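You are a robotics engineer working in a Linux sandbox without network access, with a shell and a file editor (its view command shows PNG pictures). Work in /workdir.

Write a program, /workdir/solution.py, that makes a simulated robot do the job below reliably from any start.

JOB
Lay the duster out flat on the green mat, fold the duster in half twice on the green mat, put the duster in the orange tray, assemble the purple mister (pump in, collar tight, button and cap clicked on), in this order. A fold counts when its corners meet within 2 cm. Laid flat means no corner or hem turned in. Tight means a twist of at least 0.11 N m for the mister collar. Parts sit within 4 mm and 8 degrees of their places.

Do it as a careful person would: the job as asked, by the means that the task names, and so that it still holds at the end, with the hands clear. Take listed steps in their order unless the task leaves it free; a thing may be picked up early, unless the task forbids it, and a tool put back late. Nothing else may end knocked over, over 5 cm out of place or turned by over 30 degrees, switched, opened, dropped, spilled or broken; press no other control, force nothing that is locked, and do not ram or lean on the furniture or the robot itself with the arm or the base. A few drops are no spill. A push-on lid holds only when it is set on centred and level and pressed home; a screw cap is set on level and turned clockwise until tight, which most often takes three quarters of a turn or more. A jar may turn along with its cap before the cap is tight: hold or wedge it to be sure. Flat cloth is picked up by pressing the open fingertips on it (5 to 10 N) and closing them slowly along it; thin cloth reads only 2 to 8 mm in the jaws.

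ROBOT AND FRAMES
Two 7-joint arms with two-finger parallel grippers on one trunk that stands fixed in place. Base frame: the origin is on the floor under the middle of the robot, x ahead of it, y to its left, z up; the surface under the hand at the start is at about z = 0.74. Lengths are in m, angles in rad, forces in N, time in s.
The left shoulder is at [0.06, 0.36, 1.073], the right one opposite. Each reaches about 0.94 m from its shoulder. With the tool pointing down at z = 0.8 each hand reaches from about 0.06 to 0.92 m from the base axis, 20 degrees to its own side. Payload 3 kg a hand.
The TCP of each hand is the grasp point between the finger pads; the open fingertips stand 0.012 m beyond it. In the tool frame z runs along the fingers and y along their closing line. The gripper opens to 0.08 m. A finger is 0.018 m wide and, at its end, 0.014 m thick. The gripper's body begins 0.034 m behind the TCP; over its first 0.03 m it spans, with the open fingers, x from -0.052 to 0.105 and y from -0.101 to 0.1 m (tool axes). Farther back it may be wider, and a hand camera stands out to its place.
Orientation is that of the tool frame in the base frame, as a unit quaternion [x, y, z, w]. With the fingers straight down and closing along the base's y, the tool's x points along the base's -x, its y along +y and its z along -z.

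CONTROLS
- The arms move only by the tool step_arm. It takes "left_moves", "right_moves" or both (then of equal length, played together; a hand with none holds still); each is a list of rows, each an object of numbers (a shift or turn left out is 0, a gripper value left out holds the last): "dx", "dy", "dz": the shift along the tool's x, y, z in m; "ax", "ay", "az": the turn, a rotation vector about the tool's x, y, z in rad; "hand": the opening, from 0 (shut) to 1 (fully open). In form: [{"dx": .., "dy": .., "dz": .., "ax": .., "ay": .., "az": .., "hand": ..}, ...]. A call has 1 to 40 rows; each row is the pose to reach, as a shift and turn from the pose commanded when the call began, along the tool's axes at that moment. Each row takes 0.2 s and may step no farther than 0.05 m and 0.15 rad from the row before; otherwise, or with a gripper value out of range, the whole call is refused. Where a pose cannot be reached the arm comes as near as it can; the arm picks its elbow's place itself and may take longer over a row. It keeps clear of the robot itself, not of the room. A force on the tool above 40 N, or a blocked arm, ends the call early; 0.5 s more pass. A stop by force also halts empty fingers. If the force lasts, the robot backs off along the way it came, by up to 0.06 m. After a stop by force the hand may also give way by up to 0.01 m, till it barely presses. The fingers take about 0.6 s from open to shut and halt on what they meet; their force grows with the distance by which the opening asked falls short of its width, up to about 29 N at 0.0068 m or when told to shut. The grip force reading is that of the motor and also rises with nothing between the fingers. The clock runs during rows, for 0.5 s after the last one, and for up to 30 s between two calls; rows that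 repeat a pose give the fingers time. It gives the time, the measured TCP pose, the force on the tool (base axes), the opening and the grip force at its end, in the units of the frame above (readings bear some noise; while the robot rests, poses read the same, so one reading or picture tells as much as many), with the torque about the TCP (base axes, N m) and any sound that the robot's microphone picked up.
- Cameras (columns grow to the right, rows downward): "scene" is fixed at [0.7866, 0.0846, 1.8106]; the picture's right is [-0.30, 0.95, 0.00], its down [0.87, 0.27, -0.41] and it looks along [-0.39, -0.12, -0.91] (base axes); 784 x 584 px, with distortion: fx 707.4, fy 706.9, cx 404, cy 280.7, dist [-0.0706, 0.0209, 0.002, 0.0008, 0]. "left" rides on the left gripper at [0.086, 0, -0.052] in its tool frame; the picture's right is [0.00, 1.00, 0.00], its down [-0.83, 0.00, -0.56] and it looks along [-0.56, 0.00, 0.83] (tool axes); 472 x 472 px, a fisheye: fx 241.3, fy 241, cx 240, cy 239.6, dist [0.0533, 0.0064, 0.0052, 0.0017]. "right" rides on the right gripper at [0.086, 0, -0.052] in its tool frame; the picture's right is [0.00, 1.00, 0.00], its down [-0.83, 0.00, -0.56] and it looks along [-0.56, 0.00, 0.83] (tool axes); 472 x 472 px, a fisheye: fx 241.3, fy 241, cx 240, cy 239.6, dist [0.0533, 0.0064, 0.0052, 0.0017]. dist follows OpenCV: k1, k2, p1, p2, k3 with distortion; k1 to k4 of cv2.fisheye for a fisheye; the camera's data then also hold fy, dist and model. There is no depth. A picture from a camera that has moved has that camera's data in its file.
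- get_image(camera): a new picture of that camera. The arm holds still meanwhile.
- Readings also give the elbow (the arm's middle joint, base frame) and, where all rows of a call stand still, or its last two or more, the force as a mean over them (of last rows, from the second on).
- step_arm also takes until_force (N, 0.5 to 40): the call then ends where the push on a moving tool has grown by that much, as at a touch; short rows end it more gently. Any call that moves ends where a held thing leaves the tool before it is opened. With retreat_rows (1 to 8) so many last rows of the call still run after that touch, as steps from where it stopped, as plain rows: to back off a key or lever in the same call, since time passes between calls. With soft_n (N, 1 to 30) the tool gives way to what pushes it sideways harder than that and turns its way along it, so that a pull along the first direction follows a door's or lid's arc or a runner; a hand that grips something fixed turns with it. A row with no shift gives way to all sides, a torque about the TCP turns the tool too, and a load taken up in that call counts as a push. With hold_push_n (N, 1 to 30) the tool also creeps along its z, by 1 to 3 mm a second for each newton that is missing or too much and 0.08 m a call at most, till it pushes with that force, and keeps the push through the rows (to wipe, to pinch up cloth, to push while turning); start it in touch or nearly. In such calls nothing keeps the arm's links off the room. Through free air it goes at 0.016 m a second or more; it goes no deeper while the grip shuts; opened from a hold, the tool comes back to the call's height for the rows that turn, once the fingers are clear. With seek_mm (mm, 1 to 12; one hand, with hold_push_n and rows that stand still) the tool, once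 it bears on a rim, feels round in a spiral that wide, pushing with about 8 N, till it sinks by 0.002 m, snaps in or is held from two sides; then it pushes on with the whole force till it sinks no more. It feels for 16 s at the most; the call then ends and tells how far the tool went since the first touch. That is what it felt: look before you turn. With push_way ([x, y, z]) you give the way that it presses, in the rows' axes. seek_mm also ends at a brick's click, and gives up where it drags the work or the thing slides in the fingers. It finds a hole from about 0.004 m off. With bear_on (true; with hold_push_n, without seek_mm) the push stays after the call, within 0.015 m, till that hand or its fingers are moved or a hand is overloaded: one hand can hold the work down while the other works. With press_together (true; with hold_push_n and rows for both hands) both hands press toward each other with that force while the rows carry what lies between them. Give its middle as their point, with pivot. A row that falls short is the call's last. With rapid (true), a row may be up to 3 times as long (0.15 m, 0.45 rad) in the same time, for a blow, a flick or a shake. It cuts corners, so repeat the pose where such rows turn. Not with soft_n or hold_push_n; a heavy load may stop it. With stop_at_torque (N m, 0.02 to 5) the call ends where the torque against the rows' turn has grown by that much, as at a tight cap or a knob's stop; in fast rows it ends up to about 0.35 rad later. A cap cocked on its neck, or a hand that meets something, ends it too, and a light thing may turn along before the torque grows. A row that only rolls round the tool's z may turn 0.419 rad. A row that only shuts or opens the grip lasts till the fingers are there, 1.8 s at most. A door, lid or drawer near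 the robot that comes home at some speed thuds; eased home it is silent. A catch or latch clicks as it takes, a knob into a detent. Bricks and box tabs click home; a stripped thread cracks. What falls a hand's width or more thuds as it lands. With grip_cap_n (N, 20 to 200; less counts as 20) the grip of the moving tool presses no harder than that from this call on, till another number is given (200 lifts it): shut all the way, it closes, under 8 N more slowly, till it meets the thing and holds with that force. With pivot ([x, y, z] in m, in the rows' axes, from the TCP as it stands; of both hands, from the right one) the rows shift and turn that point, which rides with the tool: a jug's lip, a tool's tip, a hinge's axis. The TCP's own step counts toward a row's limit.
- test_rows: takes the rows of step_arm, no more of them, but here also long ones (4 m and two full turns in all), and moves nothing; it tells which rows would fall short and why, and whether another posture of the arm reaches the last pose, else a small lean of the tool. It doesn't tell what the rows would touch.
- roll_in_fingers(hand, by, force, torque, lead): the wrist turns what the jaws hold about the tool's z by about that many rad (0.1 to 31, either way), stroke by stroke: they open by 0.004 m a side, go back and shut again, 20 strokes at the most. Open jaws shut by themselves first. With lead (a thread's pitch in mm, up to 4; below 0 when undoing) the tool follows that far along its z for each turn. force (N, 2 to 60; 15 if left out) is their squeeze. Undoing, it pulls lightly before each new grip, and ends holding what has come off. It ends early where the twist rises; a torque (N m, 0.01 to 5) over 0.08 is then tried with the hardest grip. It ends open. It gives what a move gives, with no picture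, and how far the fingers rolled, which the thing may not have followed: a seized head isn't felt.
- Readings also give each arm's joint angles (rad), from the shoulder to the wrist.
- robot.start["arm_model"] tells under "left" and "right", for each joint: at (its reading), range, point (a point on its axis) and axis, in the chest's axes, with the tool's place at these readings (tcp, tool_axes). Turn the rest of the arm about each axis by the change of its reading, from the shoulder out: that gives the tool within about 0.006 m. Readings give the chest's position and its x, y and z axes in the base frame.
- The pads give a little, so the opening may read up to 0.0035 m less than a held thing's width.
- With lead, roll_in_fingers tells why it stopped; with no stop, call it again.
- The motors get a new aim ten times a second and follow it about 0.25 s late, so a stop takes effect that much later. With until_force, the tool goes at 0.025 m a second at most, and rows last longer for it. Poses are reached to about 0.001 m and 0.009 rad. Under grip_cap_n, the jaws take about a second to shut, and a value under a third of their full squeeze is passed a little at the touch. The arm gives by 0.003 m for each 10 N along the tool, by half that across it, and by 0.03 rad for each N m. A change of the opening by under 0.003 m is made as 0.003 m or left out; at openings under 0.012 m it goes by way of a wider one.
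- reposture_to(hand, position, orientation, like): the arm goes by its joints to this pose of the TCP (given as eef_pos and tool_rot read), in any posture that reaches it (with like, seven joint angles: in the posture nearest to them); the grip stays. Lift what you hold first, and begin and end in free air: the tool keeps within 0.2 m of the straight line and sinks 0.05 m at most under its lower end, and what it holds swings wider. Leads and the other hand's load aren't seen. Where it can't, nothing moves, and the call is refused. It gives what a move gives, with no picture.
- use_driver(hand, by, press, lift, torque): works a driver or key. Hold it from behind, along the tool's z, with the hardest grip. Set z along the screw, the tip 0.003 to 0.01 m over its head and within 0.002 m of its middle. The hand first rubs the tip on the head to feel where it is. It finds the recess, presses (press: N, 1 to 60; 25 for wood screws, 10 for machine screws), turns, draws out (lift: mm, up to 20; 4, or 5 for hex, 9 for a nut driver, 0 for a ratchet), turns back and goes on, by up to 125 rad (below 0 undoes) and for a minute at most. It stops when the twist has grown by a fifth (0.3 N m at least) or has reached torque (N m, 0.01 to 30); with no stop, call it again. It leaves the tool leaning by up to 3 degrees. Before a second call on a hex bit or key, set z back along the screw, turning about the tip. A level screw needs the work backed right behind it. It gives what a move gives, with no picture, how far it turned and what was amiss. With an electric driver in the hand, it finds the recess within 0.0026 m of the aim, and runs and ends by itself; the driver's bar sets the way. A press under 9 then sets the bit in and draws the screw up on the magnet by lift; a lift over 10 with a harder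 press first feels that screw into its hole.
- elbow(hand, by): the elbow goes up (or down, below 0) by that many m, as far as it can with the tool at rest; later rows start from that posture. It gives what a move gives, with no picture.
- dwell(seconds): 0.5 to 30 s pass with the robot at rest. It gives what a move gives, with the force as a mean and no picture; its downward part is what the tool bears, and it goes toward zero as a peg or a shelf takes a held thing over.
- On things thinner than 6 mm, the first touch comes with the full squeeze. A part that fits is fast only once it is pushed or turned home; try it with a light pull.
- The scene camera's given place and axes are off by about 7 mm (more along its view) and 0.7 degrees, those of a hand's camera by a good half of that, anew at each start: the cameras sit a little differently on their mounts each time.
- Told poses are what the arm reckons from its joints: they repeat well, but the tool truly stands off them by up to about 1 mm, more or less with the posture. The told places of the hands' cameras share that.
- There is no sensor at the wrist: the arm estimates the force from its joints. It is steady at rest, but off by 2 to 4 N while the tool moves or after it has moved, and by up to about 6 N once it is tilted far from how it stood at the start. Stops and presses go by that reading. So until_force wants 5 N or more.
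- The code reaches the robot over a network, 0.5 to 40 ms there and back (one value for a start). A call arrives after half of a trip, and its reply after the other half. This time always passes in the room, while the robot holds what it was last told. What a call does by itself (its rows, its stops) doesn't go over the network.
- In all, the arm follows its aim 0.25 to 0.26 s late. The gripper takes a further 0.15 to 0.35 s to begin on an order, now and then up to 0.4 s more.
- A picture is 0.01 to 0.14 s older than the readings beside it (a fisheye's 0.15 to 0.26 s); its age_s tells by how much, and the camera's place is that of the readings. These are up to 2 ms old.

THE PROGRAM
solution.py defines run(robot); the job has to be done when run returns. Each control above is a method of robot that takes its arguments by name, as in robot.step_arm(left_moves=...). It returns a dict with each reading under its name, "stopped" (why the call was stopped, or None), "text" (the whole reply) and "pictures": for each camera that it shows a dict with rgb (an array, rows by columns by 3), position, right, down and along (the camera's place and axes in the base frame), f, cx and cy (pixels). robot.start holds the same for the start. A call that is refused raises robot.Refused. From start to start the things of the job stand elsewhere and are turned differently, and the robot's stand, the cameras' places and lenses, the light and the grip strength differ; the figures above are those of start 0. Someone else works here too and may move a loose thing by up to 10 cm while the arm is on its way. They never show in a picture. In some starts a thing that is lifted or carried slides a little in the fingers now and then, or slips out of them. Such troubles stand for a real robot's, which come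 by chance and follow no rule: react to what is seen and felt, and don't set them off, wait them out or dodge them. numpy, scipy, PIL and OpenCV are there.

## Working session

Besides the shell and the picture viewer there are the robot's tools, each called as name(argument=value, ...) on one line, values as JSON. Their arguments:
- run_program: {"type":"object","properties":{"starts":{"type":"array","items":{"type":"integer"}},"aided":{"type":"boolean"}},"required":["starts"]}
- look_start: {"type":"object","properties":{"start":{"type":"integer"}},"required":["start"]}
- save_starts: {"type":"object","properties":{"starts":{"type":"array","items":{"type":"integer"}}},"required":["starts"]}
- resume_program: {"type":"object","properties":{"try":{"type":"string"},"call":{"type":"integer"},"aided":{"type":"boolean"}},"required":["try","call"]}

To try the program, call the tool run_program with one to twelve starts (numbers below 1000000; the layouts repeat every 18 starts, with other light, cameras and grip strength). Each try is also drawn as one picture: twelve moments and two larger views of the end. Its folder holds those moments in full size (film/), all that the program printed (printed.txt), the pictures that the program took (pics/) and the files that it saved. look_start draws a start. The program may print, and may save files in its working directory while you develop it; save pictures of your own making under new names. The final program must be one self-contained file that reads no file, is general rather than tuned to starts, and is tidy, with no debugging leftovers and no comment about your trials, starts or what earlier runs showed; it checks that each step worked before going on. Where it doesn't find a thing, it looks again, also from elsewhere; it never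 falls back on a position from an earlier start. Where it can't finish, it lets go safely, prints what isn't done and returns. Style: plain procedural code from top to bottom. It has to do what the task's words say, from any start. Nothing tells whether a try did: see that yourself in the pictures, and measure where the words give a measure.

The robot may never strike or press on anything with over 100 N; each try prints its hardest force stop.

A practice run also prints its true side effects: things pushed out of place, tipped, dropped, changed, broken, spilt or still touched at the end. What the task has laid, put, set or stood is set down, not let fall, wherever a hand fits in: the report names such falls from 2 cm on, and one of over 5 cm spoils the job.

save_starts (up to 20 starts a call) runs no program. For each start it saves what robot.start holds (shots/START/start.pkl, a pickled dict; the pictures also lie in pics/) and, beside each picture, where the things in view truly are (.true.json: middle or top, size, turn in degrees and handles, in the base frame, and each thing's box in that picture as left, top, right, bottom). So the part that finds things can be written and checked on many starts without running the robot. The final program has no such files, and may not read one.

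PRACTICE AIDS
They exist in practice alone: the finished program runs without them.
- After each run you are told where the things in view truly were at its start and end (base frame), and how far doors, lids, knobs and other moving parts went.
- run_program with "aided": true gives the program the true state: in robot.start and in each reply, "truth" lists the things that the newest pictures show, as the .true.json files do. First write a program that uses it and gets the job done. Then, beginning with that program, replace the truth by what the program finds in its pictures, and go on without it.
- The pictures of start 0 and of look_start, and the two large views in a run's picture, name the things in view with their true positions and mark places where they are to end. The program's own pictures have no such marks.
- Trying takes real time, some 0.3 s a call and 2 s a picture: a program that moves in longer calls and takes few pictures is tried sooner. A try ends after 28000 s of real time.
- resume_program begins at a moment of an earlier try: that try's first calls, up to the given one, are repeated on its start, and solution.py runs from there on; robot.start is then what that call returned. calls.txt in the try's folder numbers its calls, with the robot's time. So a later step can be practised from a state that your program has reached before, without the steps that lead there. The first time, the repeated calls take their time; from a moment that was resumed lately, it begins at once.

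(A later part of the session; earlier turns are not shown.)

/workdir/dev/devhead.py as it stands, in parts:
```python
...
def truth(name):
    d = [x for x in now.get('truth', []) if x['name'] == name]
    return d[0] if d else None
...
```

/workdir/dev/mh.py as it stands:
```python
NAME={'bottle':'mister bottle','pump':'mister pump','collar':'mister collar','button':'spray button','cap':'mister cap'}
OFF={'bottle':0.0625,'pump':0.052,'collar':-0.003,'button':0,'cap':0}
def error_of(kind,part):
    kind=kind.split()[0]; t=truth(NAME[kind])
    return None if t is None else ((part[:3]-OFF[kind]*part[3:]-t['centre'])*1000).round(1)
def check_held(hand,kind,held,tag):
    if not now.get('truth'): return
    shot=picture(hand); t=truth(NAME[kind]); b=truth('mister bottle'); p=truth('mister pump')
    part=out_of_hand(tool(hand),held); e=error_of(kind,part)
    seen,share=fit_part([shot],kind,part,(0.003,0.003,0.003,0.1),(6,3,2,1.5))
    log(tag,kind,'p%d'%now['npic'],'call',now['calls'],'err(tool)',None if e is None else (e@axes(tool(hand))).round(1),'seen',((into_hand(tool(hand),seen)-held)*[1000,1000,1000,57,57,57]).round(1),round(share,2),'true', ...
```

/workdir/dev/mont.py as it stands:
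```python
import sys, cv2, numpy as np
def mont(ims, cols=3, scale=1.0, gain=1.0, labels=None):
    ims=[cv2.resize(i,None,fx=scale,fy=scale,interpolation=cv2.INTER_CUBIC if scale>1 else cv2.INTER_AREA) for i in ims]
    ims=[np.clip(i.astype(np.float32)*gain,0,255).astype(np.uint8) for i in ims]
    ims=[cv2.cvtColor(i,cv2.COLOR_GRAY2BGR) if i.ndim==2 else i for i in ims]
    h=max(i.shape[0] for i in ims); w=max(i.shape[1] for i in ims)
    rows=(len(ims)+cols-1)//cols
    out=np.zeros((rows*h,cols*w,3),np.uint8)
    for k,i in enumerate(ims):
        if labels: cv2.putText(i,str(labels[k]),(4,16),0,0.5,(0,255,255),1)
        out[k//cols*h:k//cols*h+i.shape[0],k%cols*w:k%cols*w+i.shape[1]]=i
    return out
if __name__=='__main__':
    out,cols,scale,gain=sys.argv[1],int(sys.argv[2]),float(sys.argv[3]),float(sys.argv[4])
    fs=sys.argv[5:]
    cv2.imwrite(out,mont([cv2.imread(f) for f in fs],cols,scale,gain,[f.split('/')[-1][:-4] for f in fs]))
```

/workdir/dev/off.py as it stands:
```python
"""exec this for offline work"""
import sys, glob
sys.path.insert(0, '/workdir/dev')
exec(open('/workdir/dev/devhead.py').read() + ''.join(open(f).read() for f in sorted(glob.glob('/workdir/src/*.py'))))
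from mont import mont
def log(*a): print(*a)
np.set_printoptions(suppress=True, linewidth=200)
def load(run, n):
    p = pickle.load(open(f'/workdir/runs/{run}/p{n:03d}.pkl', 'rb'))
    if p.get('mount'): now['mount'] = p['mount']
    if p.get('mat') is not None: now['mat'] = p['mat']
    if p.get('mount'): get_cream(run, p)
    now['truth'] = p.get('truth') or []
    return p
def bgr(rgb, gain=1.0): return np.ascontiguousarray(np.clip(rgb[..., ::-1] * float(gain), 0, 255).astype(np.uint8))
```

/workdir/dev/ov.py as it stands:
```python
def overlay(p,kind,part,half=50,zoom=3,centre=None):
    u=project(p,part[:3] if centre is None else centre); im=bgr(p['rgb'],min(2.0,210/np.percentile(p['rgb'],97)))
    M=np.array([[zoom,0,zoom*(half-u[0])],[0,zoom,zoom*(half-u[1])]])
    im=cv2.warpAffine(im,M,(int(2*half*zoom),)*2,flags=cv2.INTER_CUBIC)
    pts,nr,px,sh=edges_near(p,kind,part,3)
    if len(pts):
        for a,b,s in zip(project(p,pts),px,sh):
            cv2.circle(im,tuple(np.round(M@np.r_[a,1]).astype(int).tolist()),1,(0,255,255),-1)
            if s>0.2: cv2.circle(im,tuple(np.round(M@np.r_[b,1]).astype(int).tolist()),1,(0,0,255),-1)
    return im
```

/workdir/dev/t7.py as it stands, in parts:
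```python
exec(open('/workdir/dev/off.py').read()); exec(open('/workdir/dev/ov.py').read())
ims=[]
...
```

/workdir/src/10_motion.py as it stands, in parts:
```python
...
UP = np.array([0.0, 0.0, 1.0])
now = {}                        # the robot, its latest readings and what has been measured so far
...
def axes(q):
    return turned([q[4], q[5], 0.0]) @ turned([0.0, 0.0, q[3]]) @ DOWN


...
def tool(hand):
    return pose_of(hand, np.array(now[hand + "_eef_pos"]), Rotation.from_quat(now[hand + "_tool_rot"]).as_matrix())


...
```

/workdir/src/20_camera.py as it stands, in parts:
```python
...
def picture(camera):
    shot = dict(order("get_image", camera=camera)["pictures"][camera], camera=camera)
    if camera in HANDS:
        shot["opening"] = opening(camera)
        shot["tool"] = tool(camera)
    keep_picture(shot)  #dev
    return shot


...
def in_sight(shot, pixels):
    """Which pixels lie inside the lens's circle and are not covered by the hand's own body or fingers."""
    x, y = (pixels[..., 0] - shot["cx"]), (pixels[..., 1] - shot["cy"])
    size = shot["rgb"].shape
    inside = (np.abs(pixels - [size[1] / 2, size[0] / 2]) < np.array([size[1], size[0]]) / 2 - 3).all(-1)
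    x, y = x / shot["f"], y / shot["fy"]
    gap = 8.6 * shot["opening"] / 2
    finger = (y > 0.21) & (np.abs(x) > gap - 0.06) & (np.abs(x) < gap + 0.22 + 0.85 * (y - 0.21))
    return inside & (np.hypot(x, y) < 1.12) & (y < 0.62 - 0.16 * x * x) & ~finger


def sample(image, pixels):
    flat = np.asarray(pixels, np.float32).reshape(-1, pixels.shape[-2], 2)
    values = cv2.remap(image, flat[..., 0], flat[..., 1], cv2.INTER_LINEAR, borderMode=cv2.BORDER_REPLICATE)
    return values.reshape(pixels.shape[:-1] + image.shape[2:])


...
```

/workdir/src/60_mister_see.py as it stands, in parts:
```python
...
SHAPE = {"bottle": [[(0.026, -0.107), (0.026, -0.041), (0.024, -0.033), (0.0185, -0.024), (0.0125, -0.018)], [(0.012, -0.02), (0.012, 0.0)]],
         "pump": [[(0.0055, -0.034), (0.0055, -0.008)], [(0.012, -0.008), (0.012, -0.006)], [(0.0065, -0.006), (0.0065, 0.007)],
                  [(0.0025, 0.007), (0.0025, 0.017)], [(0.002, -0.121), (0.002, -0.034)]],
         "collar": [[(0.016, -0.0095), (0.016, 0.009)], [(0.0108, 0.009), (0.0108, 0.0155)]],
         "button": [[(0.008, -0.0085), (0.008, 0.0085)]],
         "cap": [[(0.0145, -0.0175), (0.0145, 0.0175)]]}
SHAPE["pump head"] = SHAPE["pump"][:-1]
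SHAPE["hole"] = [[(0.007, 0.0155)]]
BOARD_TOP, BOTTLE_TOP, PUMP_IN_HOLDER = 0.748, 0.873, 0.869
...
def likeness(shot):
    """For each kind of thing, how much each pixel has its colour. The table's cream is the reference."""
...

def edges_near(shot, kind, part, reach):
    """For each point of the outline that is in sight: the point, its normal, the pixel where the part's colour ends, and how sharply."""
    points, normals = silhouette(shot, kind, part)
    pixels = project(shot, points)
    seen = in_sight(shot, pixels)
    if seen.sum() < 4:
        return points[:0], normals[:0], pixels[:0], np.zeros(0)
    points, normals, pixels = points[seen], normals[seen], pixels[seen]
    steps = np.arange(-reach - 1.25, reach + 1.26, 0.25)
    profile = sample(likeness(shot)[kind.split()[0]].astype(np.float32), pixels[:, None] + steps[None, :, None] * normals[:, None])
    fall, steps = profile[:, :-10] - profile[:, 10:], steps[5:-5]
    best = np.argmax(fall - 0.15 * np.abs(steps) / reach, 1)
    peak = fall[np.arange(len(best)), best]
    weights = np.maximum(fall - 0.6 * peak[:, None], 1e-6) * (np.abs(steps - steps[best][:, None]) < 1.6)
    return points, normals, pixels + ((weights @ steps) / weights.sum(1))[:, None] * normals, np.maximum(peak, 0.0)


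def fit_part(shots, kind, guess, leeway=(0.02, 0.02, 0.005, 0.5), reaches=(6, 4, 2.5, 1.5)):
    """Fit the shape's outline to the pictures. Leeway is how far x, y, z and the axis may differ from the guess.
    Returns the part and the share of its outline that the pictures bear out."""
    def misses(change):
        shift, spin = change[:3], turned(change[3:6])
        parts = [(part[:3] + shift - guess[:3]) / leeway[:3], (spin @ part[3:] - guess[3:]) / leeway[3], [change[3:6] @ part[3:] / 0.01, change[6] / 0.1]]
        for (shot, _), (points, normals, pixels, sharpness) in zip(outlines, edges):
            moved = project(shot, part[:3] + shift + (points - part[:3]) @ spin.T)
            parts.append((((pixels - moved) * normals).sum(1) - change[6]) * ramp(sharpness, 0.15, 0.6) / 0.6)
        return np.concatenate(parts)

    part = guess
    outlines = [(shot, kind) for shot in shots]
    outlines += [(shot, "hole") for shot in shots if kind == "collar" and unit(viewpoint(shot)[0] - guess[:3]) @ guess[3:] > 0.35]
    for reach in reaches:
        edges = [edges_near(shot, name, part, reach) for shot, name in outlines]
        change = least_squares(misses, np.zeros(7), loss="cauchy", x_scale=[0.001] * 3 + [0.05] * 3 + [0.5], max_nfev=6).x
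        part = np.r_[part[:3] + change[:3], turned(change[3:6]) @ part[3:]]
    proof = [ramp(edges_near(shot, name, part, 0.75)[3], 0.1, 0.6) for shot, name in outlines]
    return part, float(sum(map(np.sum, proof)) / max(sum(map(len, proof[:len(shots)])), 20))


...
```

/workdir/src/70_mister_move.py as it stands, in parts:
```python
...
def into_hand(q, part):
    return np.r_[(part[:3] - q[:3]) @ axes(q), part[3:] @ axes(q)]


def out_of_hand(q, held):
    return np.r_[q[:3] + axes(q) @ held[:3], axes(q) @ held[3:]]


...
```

View /workdir/v/a.png

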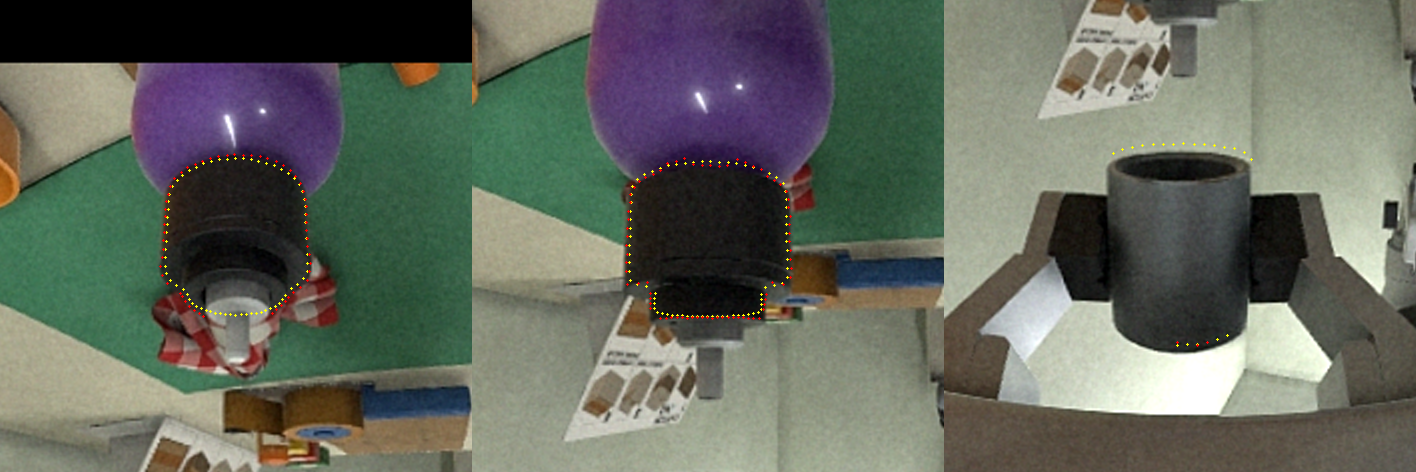

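```bash
cd /workdir; python3 - <<'E'
s=open('src/60_mister_see.py').read()
s=s.replace('''def edges_near(shot, kind, part, reach):
    """For each point of the outline that is in sight: the point, its normal, the pixel where the part's colour ends, and how sharply."""''','''def edges_near(shot, kind, part, reach, by_colour=True):
    """For each point of the outline that is in sight: the point, its normal, the pixel where the part's colour ends
    (or else where there is any edge), and how sharply."""''')
s=s.replace('''    profile = sample(likeness(shot)[kind.split()[0]].astype(np.float32), pixels[:, None] + steps[None, :, None] * normals[:, None])
    fall, steps = profile[:, :-10] - profile[:, 10:], steps[5:-5]
''','''    image = likeness(shot)[kind.split()[0]] if by_colour else cv2.GaussianBlur(shot["rgb"].astype(np.float32), (0, 0), 0.6)
    profile = sample(image.astype(np.float32), pixels[:, None] + steps[None, :, None] * normals[:, None])
    fall, steps = profile[:, :-10] - profile[:, 10:], steps[5:-5]
    if not by_colour:
        fall = np.linalg.norm(fall, axis=-1) / (profile.mean((1, 2))[:, None] + 30)
''')
s=s.replace('''leeway=(0.02, 0.02, 0.005, 0.5), reaches=(6, 4, 2.5, 1.5)):
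    """Fit the shape's outline to the pictures. Leeway is how far x, y, z and the axis may differ from the guess.
''','''leeway=(0.02, 0.02, 0.005, 0.5), reaches=(6, 4, 2.5, 1.5), fine=()):
    """Fit the shape's outline to the pictures. Leeway is how far x, y, z and the axis may differ from the guess.
    Edges are sought within so many pixels, by the part's colour and then, in the fine rounds, by any contrast.
''')
s=s.replace('''    for reach in reaches:
        edges = [edges_near(shot, name, part, reach) for shot, name in outlines]''','''    for i, reach in enumerate(reaches + fine):
        edges = [edges_near(shot, name, part, reach, i < len(reaches)) for shot, name in outlines]''')
s=s.replace("edges_near(shot, name, part, 0.75)[3]","edges_near(shot, name, part, 0.75, bool(reaches))[3]")
s=s.replace('''SHAPE["hole"] =''','''SHAPE["collar on"] = SHAPE["collar"]
SHAPE["hole"] =''')
open('src/60_mister_see.py','w').write(s)
s=open('src/20_camera.py').read()
s=s.replace('''    finger = (y > 0.21) & (np.abs(x) > gap - 0.06) &''','''    finger = (y > 0.21) & (np.abs(x) > gap + (0.03 if shot["holding"] else -0.06)) &''')
s=s.replace('''        shot["tool"] = tool(camera)''','''        shot["holding"] = now[camera + "_finger_force"] > 8
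        shot["tool"] = tool(camera)''')
s=s.replace('shot["holding"] else','shot.get("holding") else')
open('src/20_camera.py','w').write(s)
s=open('dev/ov.py').read()
s=s.replace("centre=None):","centre=None,col=True):").replace("part,3)","part,3,col)")
open('dev/ov.py','w').write(s)
E
cat > dev/t14.py <<'E'
exec(open('/workdir/dev/off.py').read()); exec(open('/workdir/dev/mh.py').read()); exec(open('/workdir/dev/ov.py').read())
ps=[dict(load('047_start13',n),holding=True) for n in (11,12)]; now['truth']=ps[0]['truth']
ims=[]
for kind,z in (('collar on',0.8685),('bottle',0.873)):
  for use in (ps[:1],ps[1:],ps):
    p,s=fit_part(use,kind,np.r_[0.492,-0.0345,z,UP],(0.003,0.003,0.001,0.003),(8,4),(2.5,1.5)); print(kind,len(use),p[:3].round(4),round(s,2))
  if kind!='bottle': ims+=[overlay(q,kind,p,90,2,col=False) for q in ps]
for run,ns,kind,held in (('047_start13',(10,11,12),'cap',[-0.00155,0,0.00278,-0.8253,0,-0.5646]),('045_start13',(15,16,18),'button',[-0.0019,0,0.0064,-1,0,0])):
  held=np.array(held)
  for n in ns:
    q=dict(load(run,n),holding=True)
    part=out_of_hand(q['tool'],held); seen,s=fit_part([q],kind,part,(0.002,0.002,0.002,0.05),(),(6,3,2,1.5)); print(kind,part[:3].round(4),seen[:3].round(4),((into_hand(q['tool'],seen)-held)*[1000,1000,1000,57,57,57]).round(1),round(s,2),error_of(kind,seen))
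    ims.append(overlay(q,kind,seen,90,2,col=False))
cv2.imwrite('/workdir/v/a.png',mont(ims,4,1.0,1,['']*8))
E
python3 dev/t14.py
```

```text
collar on 1 [ 0.4906 -0.0398  0.8694] 0.71
collar on 1 [ 0.4907 -0.0401  0.8668] 0.68
collar on 2 [ 0.4929 -0.035   0.8651] 0.51
bottle 1 [ 0.491  -0.0392  0.8739] 0.28
bottle 1 [ 0.4905 -0.0399  0.8754] 0.23
bottle 2 [ 0.4908 -0.0399  0.8745] 0.25
cap [ 0.3625 -0.1801  0.7559] [ 0.3617 -0.1796  0.756 ] [-0.1  0.9 -0.1  0.5  0.5 -0.7] 0.44 [-0.3  1.4  1. ]
cap [ 0.4926 -0.0368  0.9746] [ 0.4921 -0.036   0.9748] [-0.4  0.8  0.3  0.1  0.1 -0.1] 0.94 [-0.9 -1.   0.8]
cap [ 0.493  -0.0356  0.9346] [ 0.4928 -0.0347  0.9347] [-0.4  0.5  0.6  0.   0.1 -0. ] 0.93 [-1.2 -0.7  0.7]
button [0.4234 0.1398 0.7512] [0.4235 0.1401 0.7514] [-0.1  0.3 -0.2  0.   0.6 -0.8] 0.72 [0.5 0.1 0.4]
button [ 0.4917 -0.0325  0.9485] [ 0.4913 -0.032   0.9486] [-0.1  0.4  0.5  0.  -0.6 -1.4] 0.87 [-0.7  0.   1.6]
button [ 0.4938 -0.0335  0.9123] [ 0.4935 -0.0333  0.9122] [0.1 0.3 0.2 0.  0.6 0. ] 0.49 [-0.5 -0.3  1.2]
```

View /workdir/v/a.png

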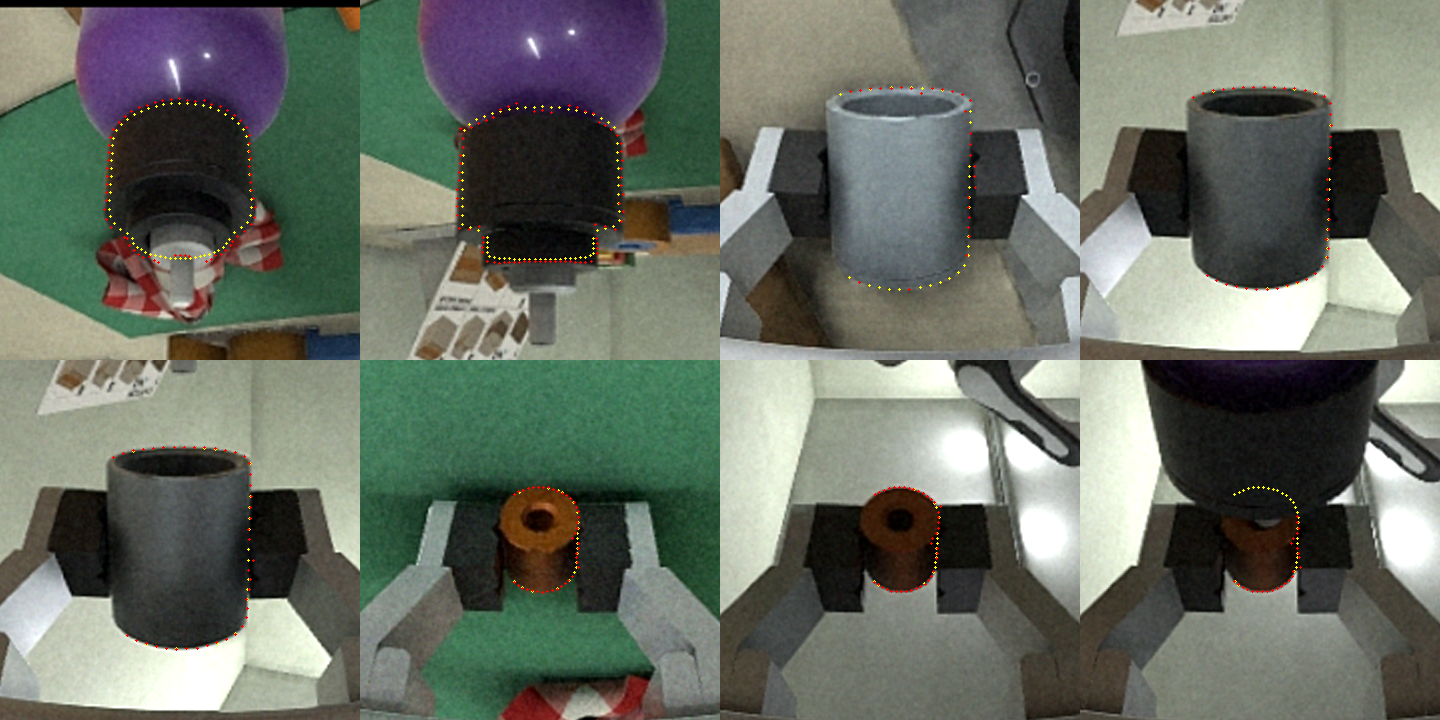

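```bash
cd /workdir; sed -i 's/(0.03 if shot.get("holding")/(0.1 if shot.get("holding")/' src/20_camera.py; cat > dev/t15.py <<'E'
exec(open('/workdir/dev/off.py').read()); exec(open('/workdir/dev/mh.py').read())
for run,ns,kind,held in (('047_start13',(11,12),'cap',[-0.00155,0,0.00278,-0.8253,0,-0.5646]),('045_start13',(15,16),'button',[-0.0019,0,0.0064,-1,0,0])):
  held=np.array(held)
  for n in ns:
    q=dict(load(run,n),holding=True)
    part=out_of_hand(q['tool'],held); seen,s=fit_part([q],kind,part,(0.01,0.01,0.01,0.05),(),(6,3,2,1.5,1.5)); print(kind,((into_hand(q['tool'],seen)-held)*[1000,1000,1000,57,57,57]).round(1),round(s,2),error_of(kind,seen))
q=load('047_start13',12); print(q['f'],q['fy'],q['cx'],q['cy'],q['dist'],q['mount']['right'].round(4),q['age_s'],((q['position']-q['tool'][:3])@axes(q['tool'])).round(4), q['tool'].round(4))
for k in ('collar','cap','pump','bottle'):
    t=truth(NAME[k]); print(t)
q=load('047_start13',11); print(q['tool'].round(4))
E
python3 dev/t15.py; grep -B3 -A1 "p011\|p012" runs/047_start13/log.txt | grep "^#" | cut -c1-200; grep "^mat" runs/037_start13/log.txt
```

```text
cap [ 0.2  0.5  0.   0.9  0.4 -1.3] 0.92 [-0.9 -1.7  0.4]
cap [ 0.1  0.3  0.3  0.6  0.4 -0.9] 0.9 [-1.2 -1.3  0.4]
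button [-0.5  0.3  0.1  0.   0.5 -2. ] 0.71 [0.9 0.1 0.1]
button [-0.   0.4  0.5  0.  -0.3 -1. ] 0.81 [-0.7 -0.   1.5]
241.3 241.0 240.0 239.6 [0.0533 0.0064 0.0052 0.0017] [ 0.0037  0.0025 -0.0022  0.009  -0.0027  0.0043] 0.199 [ 0.0866  0.0002 -0.0516] [ 0.4918 -0.0385  0.9349  1.1791  0.8999 -0.3752]
{'name': 'mister collar', 'centre': [0.493, -0.036, 0.872], 'size': [0.032, 0.032, 0.025], 'yaw': -126.0, 'tilt': 0, 'foot_top_z': [0.859, 0.884]}
{'name': 'mister cap', 'centre': [0.494, -0.034, 0.934], 'size': [0.029, 0.029, 0.035], 'yaw': -112.0, 'tilt': 0, 'foot_top_z': [0.917, 0.952]}
{'name': 'mister pump', 'centre': [0.492, -0.036, 0.83], 'size': [0.024, 0.024, 0.138], 'yaw': 100.0, 'tilt': 0, 'foot_top_z': [0.761, 0.899]}
{'name': 'mister bottle', 'centre': [0.493, -0.036, 0.81], 'size': [0.052, 0.052, 0.125], 'yaw': 102.0, 'tilt': 0, 'foot_top_z': [0.748, 0.873]}
[ 0.4914 -0.0397  0.9749  1.1766  0.8968 -0.3696]
#43 t=419.5 (4s)  n8  R [0.361, -0.1784, 1.0704] [1.18, -0.56, 0.23] F[-0.6, 0.4, -1.2] w0.0285 J[0.6, -0.3, 0.1, 2.3, -0.3, 1.6, -0.4] 
#44 t=423.1 (6s) reposture_to n0 {'hand': 'right', 'position': [0.4917870964529191, -0.03892820819321302, 1.0701173131959363], 'like': [0.6196555928536532, -0.19714001461642797, -0.002145956813625836,
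#45 t=424.4 (2s)  n4  R [0.4914, -0.0397, 0.9749] [1.18, 0.9, -0.37] F[0.7, 1.2, -0.5] w0.0285 J[0.6, 0.0, 0.0, 2.5, 1.9, 0.5, -2.3] 
#46 image right -> p011
#48 t=426.3 (2s)  n2  R [0.4919, -0.0384, 0.9355] [1.18, 0.89, -0.38] F[2.0, 2.3, 1.6] w0.0285 J[0.6, 0.1, -0.0, 2.4, 2.1, 0.5, -2.5] 
#49 t=427.2 (1s)  n2  R [0.4918, -0.0395, 0.9349] [1.18, 0.9, -0.37] F[1.4, 2.7, 0.1] w0.0285 J[0.6, 0.1, -0.0, 2.4, 2.1, 0.5, -2.5] 
#50 t=428.1 (2s)  n2  R [0.4918, -0.0385, 0.9349] [1.18, 0.9, -0.38] F[1.5, 2.6, 0.1] w0.0285 J[0.6, 0.1, -0.0, 2.4, 2.1, 0.6, -2.5] 
#51 image right -> p012
mat [0.5744 0.2182 0.0049 0.1954] mounts [ 0.0026 -0.0034 -0.0043  0.0036 -0.0039  0.0072] [ 0.0037  0.0025 -0.0022  0.009  -0.0027  0.0043] points [142, 199, 113, 184, 146, 162, 121, 190] rms 0.7
```

```bash
cd /workdir && ls && wc -l src/*.py && cat src/10_motion.py src/15_hand.py
```

```text
dev
pics
runs
shots
solution.py
src
start0
v
  233 src/10_motion.py
   31 src/15_hand.py
  127 src/20_camera.py
  109 src/30_mat.py
   78 src/40_cloth_see.py
  439 src/50_cloth_move.py
  223 src/60_mister_see.py
  322 src/70_mister_move.py
 1562 total
import cv2
import numpy as np
from scipy import ndimage
from scipy.optimize import least_squares
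from scipy.spatial.transform import Rotation

cv2.setNumThreads(1)

TABLE = 0.74
TIP = 0.012                     # the fingertips stand this far beyond the TCP
FULL_OPEN = 0.08
HANDS = ("left", "right")
SIDE = {"left": 1.0, "right": -1.0}
SHOULDER = {"left": np.array([0.06, 0.36, 1.073]), "right": np.array([0.06, -0.36, 1.073])}
DOWN = np.diag([-1.0, 1.0, -1.0])
UP = np.array([0.0, 0.0, 1.0])

now = {}                        # the robot, its latest readings and what has been measured so far


# ---------------------------------------------------------------- poses
# A pose is [x, y, z, yaw, lean_x, lean_y]: the tool points down, is turned by yaw about the vertical
# (its camera then lies toward yaw + pi) and is leaned by a level rotation vector.

def unit(v):
    v = np.asarray(v, float)
    return v / (np.linalg.norm(v) + 1e-12)


def heading(angle):
    return np.array([np.cos(angle), np.sin(angle)])


def bearing(v):
    return float(np.arctan2(v[1], v[0]))


def wrap(angle):
    return (angle + np.pi) % (2 * np.pi) - np.pi


def turned(vector):
    return Rotation.from_rotvec(vector).as_matrix()


def pose(xy, z, yaw, pitch=0.0, roll=0.0):
    """A positive pitch raises the hand's camera."""
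    lean = pitch * heading(yaw + np.pi / 2) - roll * heading(yaw)
    return np.array([xy[0], xy[1], z, yaw, lean[0], lean[1]])


def shifted(q, by):
    return q + np.r_[by, np.zeros(6 - len(by))]


def axes(q):
    return turned([q[4], q[5], 0.0]) @ turned([0.0, 0.0, q[3]]) @ DOWN


def middle_yaw(hand, q):
    """The yaw at which the last joint is in the middle of its range."""
    wrist = q[:3] - 0.207 * axes(q)[:, 2]
    return bearing(wrist - SHOULDER[hand]) - SIDE[hand] * 0.9


def unwound(hand, q):
    """The same pose with the yaw counted so that the wrist can turn to it."""
    middle = middle_yaw(hand, q)
    return np.r_[q[:3], middle + wrap(q[3] - middle), q[4:]]


def pose_of(hand, point, matrix):
    swing = np.cross(-UP, matrix[:, 2])
    lean = unit(swing) * np.arctan2(np.linalg.norm(swing), -matrix[2, 2])
    upright = turned(-lean) @ matrix @ DOWN
    return unwound(hand, np.r_[point, bearing(upright[:, 0]), lean[:2]])


def tool(hand):
    return pose_of(hand, np.array(now[hand + "_eef_pos"]), Rotation.from_quat(now[hand + "_tool_rot"]).as_matrix())


def stretch(hand, q):
    """The distance from the shoulder to the wrist."""
    along = axes(q)[:, 2]
    back = SHOULDER[hand] - (q[:3] - 0.207 * along)
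    return float(np.linalg.norm(back - 0.088 * unit(back - along * (back @ along))))


def can_reach(hand, q):
    return 0.24 < stretch(hand, q) < 0.705 and abs(wrap(q[3] - middle_yaw(hand, q))) < 2.35


def leaned_to_reach(hand, q):
    """The pose, with the fingers leaning outward as far as the arm needs to get there."""
    out = unit((q[:3] - SHOULDER[hand])[:2])
    for lean in np.arange(0.0, 1.1, 0.02):
        trial = shifted(q, [0, 0, 0, 0, lean * out[1], -lean * out[0]])
        if stretch(hand, trial) < 0.69:
            break
    return trial


def arm_frames(hand, joints):
    """A point on each joint's axis, these axes, and the tool's place and axes."""
    model = now["arm_model"][hand]
    matrix, shift = np.array(now["chest axes"], float).T, np.array(now["chest position"], float)
    points, spins = np.array(model["point"]), np.array(model["axis"])
    steps = turned(spins * (joints - model["at"])[:, None])
    for i, step in enumerate(steps):
        point = points[i].copy()
        points[i], spins[i] = shift + matrix @ point, matrix @ spins[i]
        shift, matrix = shift + matrix @ (point - step @ point), matrix @ step
    return points, spins, shift + matrix @ model["tcp"], matrix @ np.array(model["tool_axes"]).T


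def posture(hand, q):
    """Joint angles for the pose, with the elbow up and no joint near its end; None if there are none."""
    low, high = np.array(now["arm_model"][hand]["range"]).T
    joints = np.array([0.5, 0.1, 0.0, 2.0, 0.0, 1.05, -0.4])
    start = pose_of(hand, *arm_frames(hand, joints)[2:])
    for share in np.r_[np.linspace(0.07, 1.0, 14), np.ones(26)]:
        aim = start + (unwound(hand, q) - start) * share
        points, spins, place, matrix = arm_frames(hand, joints)
        error = np.r_[aim[:3] - place, Rotation.from_matrix(axes(aim) @ matrix.T).as_rotvec()]
        jacobian = np.r_[np.cross(spins, place - points).T, spins.T]
        inverse = jacobian.T @ np.linalg.inv(jacobian @ jacobian.T + 2e-4 * np.eye(6))
        spare = np.linalg.svd(jacobian)[2][-1]
        pull = -0.5 * ((2 * joints - low - high) / (high - low)) ** 9 - 0.3 * joints * [0, 0, 1, 0, 0, 0, 0]
        change = inverse @ error + spare * (spare @ pull)
        joints = np.clip(joints + change / max(1.0, 2 * np.abs(change).max()), low + 0.04, high - 0.04)
    return joints if np.linalg.norm(error[:3]) < 0.002 and np.linalg.norm(error[3:]) < 0.01 else None


# ---------------------------------------------------------------- moving

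def order(control, **arguments):
    started = time.time()  #dev
    reply = getattr(now["robot"], control)(**arguments)
    now.update({name: value for name, value in reply.items() if name != "pictures"})
    log_call(control, arguments, reply, started)  #dev
    return reply


def opening(hand):
    return now[hand + "_gripper_width"]


def row_to(start, goal, width=None):
    back = axes(start).T
    change = np.r_[back @ (goal[:3] - start[:3]), Rotation.from_matrix(back @ axes(goal)).as_rotvec()]
    row = dict(zip(("dx", "dy", "dz", "ax", "ay", "az"), map(float, change)))
    if width is not None:
        row["hand"] = float(np.clip(width / FULL_OPEN, 0.0, 1.0))
    return row


def follow(paths, step=0.08, turn=0.3, widths=None, rest=0, **options):
    """Move the hands together through their lists of poses. Returns why they were stopped, or None."""
    widths = widths or {}
    last = {hand: tool(hand) for hand in paths}
    track = []
    for goals in zip(*paths.values()):
        goals = dict(zip(paths, goals))
        count = max(max(np.linalg.norm((goals[h] - last[h])[:3]) / step, np.linalg.norm((goals[h] - last[h])[3:]) / turn)
                    for h in paths)
        count = max(1, int(np.ceil(count - 0.02)))
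        track += [{h: last[h] + (goals[h] - last[h]) * (i + 1) / count for h in paths} for i in range(count)]
        last = goals
    track += [last] * rest
    if step > 0.048 or turn > 0.145:
        options["rapid"] = True
    while track:
        start = {hand: tool(hand) for hand in paths}
        count = 1
        while count < min(40, len(track)) and all(np.linalg.norm((track[count][h] - start[h])[3:]) < 3.0 for h in paths):
            count += 1
        rows = {h + "_moves": [row_to(start[h], goals[h], widths.get(h)) for goals in track[:count]] for h in paths}
        aim, track = track[count - 1], track[count:]
        if order("step_arm", **rows, **options)["stopped"]:
            return now["stopped"]
        if any(np.linalg.norm(gap[:3]) > 0.02 or np.linalg.norm(gap[3:]) > 0.1 for gap in (tool(h) - aim[h] for h in paths)):
            return "out of reach"
    return None


def move(hand, *goals, width=None, **options):
    return follow({hand: list(goals)}, widths={hand: width}, **options)


def creep(hand, *goals, step=0.03, **options):
    return move(hand, *goals, step=step, turn=0.14, **options)


def set_jaws(widths, rows=1, **options):
    moves = {hand + "_moves": [{"hand": float(np.clip(width / FULL_OPEN, 0.0, 1.0))}] * rows for hand, width in widths.items()}
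    return order("step_arm", **moves, **options)


def swing(hand, q):
    """Go to a pose through free air, and into a good posture for it."""
    joints = posture(hand, q)
    try:
        if joints is not None:
            return order("reposture_to", hand=hand, position=q[:3].tolist(), like=joints.tolist(),
                         orientation=Rotation.from_matrix(axes(q)).as_quat().tolist())["stopped"]
    except now["robot"].Refused as error:
        log("REFUSED", hand, q.round(3), joints.round(2), error)  #dev
        pass
    log("NO POSTURE", hand, q.round(3), joints)  #dev
    return move(hand, unwound(hand, q))


def raised(hand, q, height):
    return leaned_to_reach(hand, np.r_[q[:2], height, q[3:]]) if q[2] < height - 0.005 else q


def travel(goals, height=0.98, widths=None, **options):
    """Up to a safe height, across, and down to the goals."""
    far = {hand: q for hand, q in goals.items() if np.abs((unwound(hand, q) - tool(hand)) * [10, 10, 0, 1, 1, 1]).max() > 0.1}
    low = {hand: [raised(hand, tool(hand), height)] for hand in far if tool(hand)[2] < height - 0.005}
    stop = follow(low) if low else None
    if all(tool(hand)[2] > min(0.9, height - 0.01) for hand in low):
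        stop = None
    for hand, goal in far.items():
        stop = stop or swing(hand, raised(hand, goal, height))
    return stop or follow({hand: [unwound(hand, goal)] for hand, goal in goals.items()}, widths=widths, **options)


def parking(hand):
    return pose([0.40, SIDE[hand] * 0.42 + now.get("mat", [0.0, 0.1])[1]], 1.08, 0.0)


# ---------------------------------------------------------------- the hand's shape, in the tool frame

def block(x, y, z):
    lines = [np.linspace(low, high, int(np.ceil((high - low) / 0.009)) + 1) for low, high in (x, y, z)]
    grid = np.stack(np.meshgrid(*lines, indexing="ij"), -1)
    shell = np.ones(grid.shape[:3], bool)
    shell[1:-1, 1:-1, 1:-1] = False
    return grid[shell]


BODY = np.concatenate([block((-0.021, 0.021), (-0.102, 0.102), (-0.07, -0.034)),
                       block((-0.032, 0.032), (-0.102, 0.102), (-0.105, -0.07)),
                       block((-0.053, -0.028), (-0.017, 0.017), (-0.078, -0.038)),
                       block((0.073, 0.109), (-0.016, 0.016), (-0.08, -0.044)),
                       block((0.03, 0.073), (-0.012, 0.012), (-0.1, -0.06)),
                       block((-0.045, 0.045), (-0.045, 0.045), (-0.2, -0.105)),
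                       block((-0.07, -0.03), (-0.07, -0.03), (-0.14, -0.1))])
FINGER = np.array([[x, share * np.interp(z, [-0.034, 0.0, TIP], [0.026, 0.016, 0.014]), z]
                   for x in (-0.0095, -0.003, 0.003, 0.0095) for share in (0.0, 0.33, 0.67, 1.0)
                   for z in np.linspace(-0.034, TIP, 9)])


def body_points(q):
    return q[:3] + BODY @ axes(q).T


def finger_points(q, width):
    one = FINGER + [0.0, width / 2, 0.0]
    return q[:3] + np.concatenate([one, one * [1, -1, 1]]) @ axes(q).T
```

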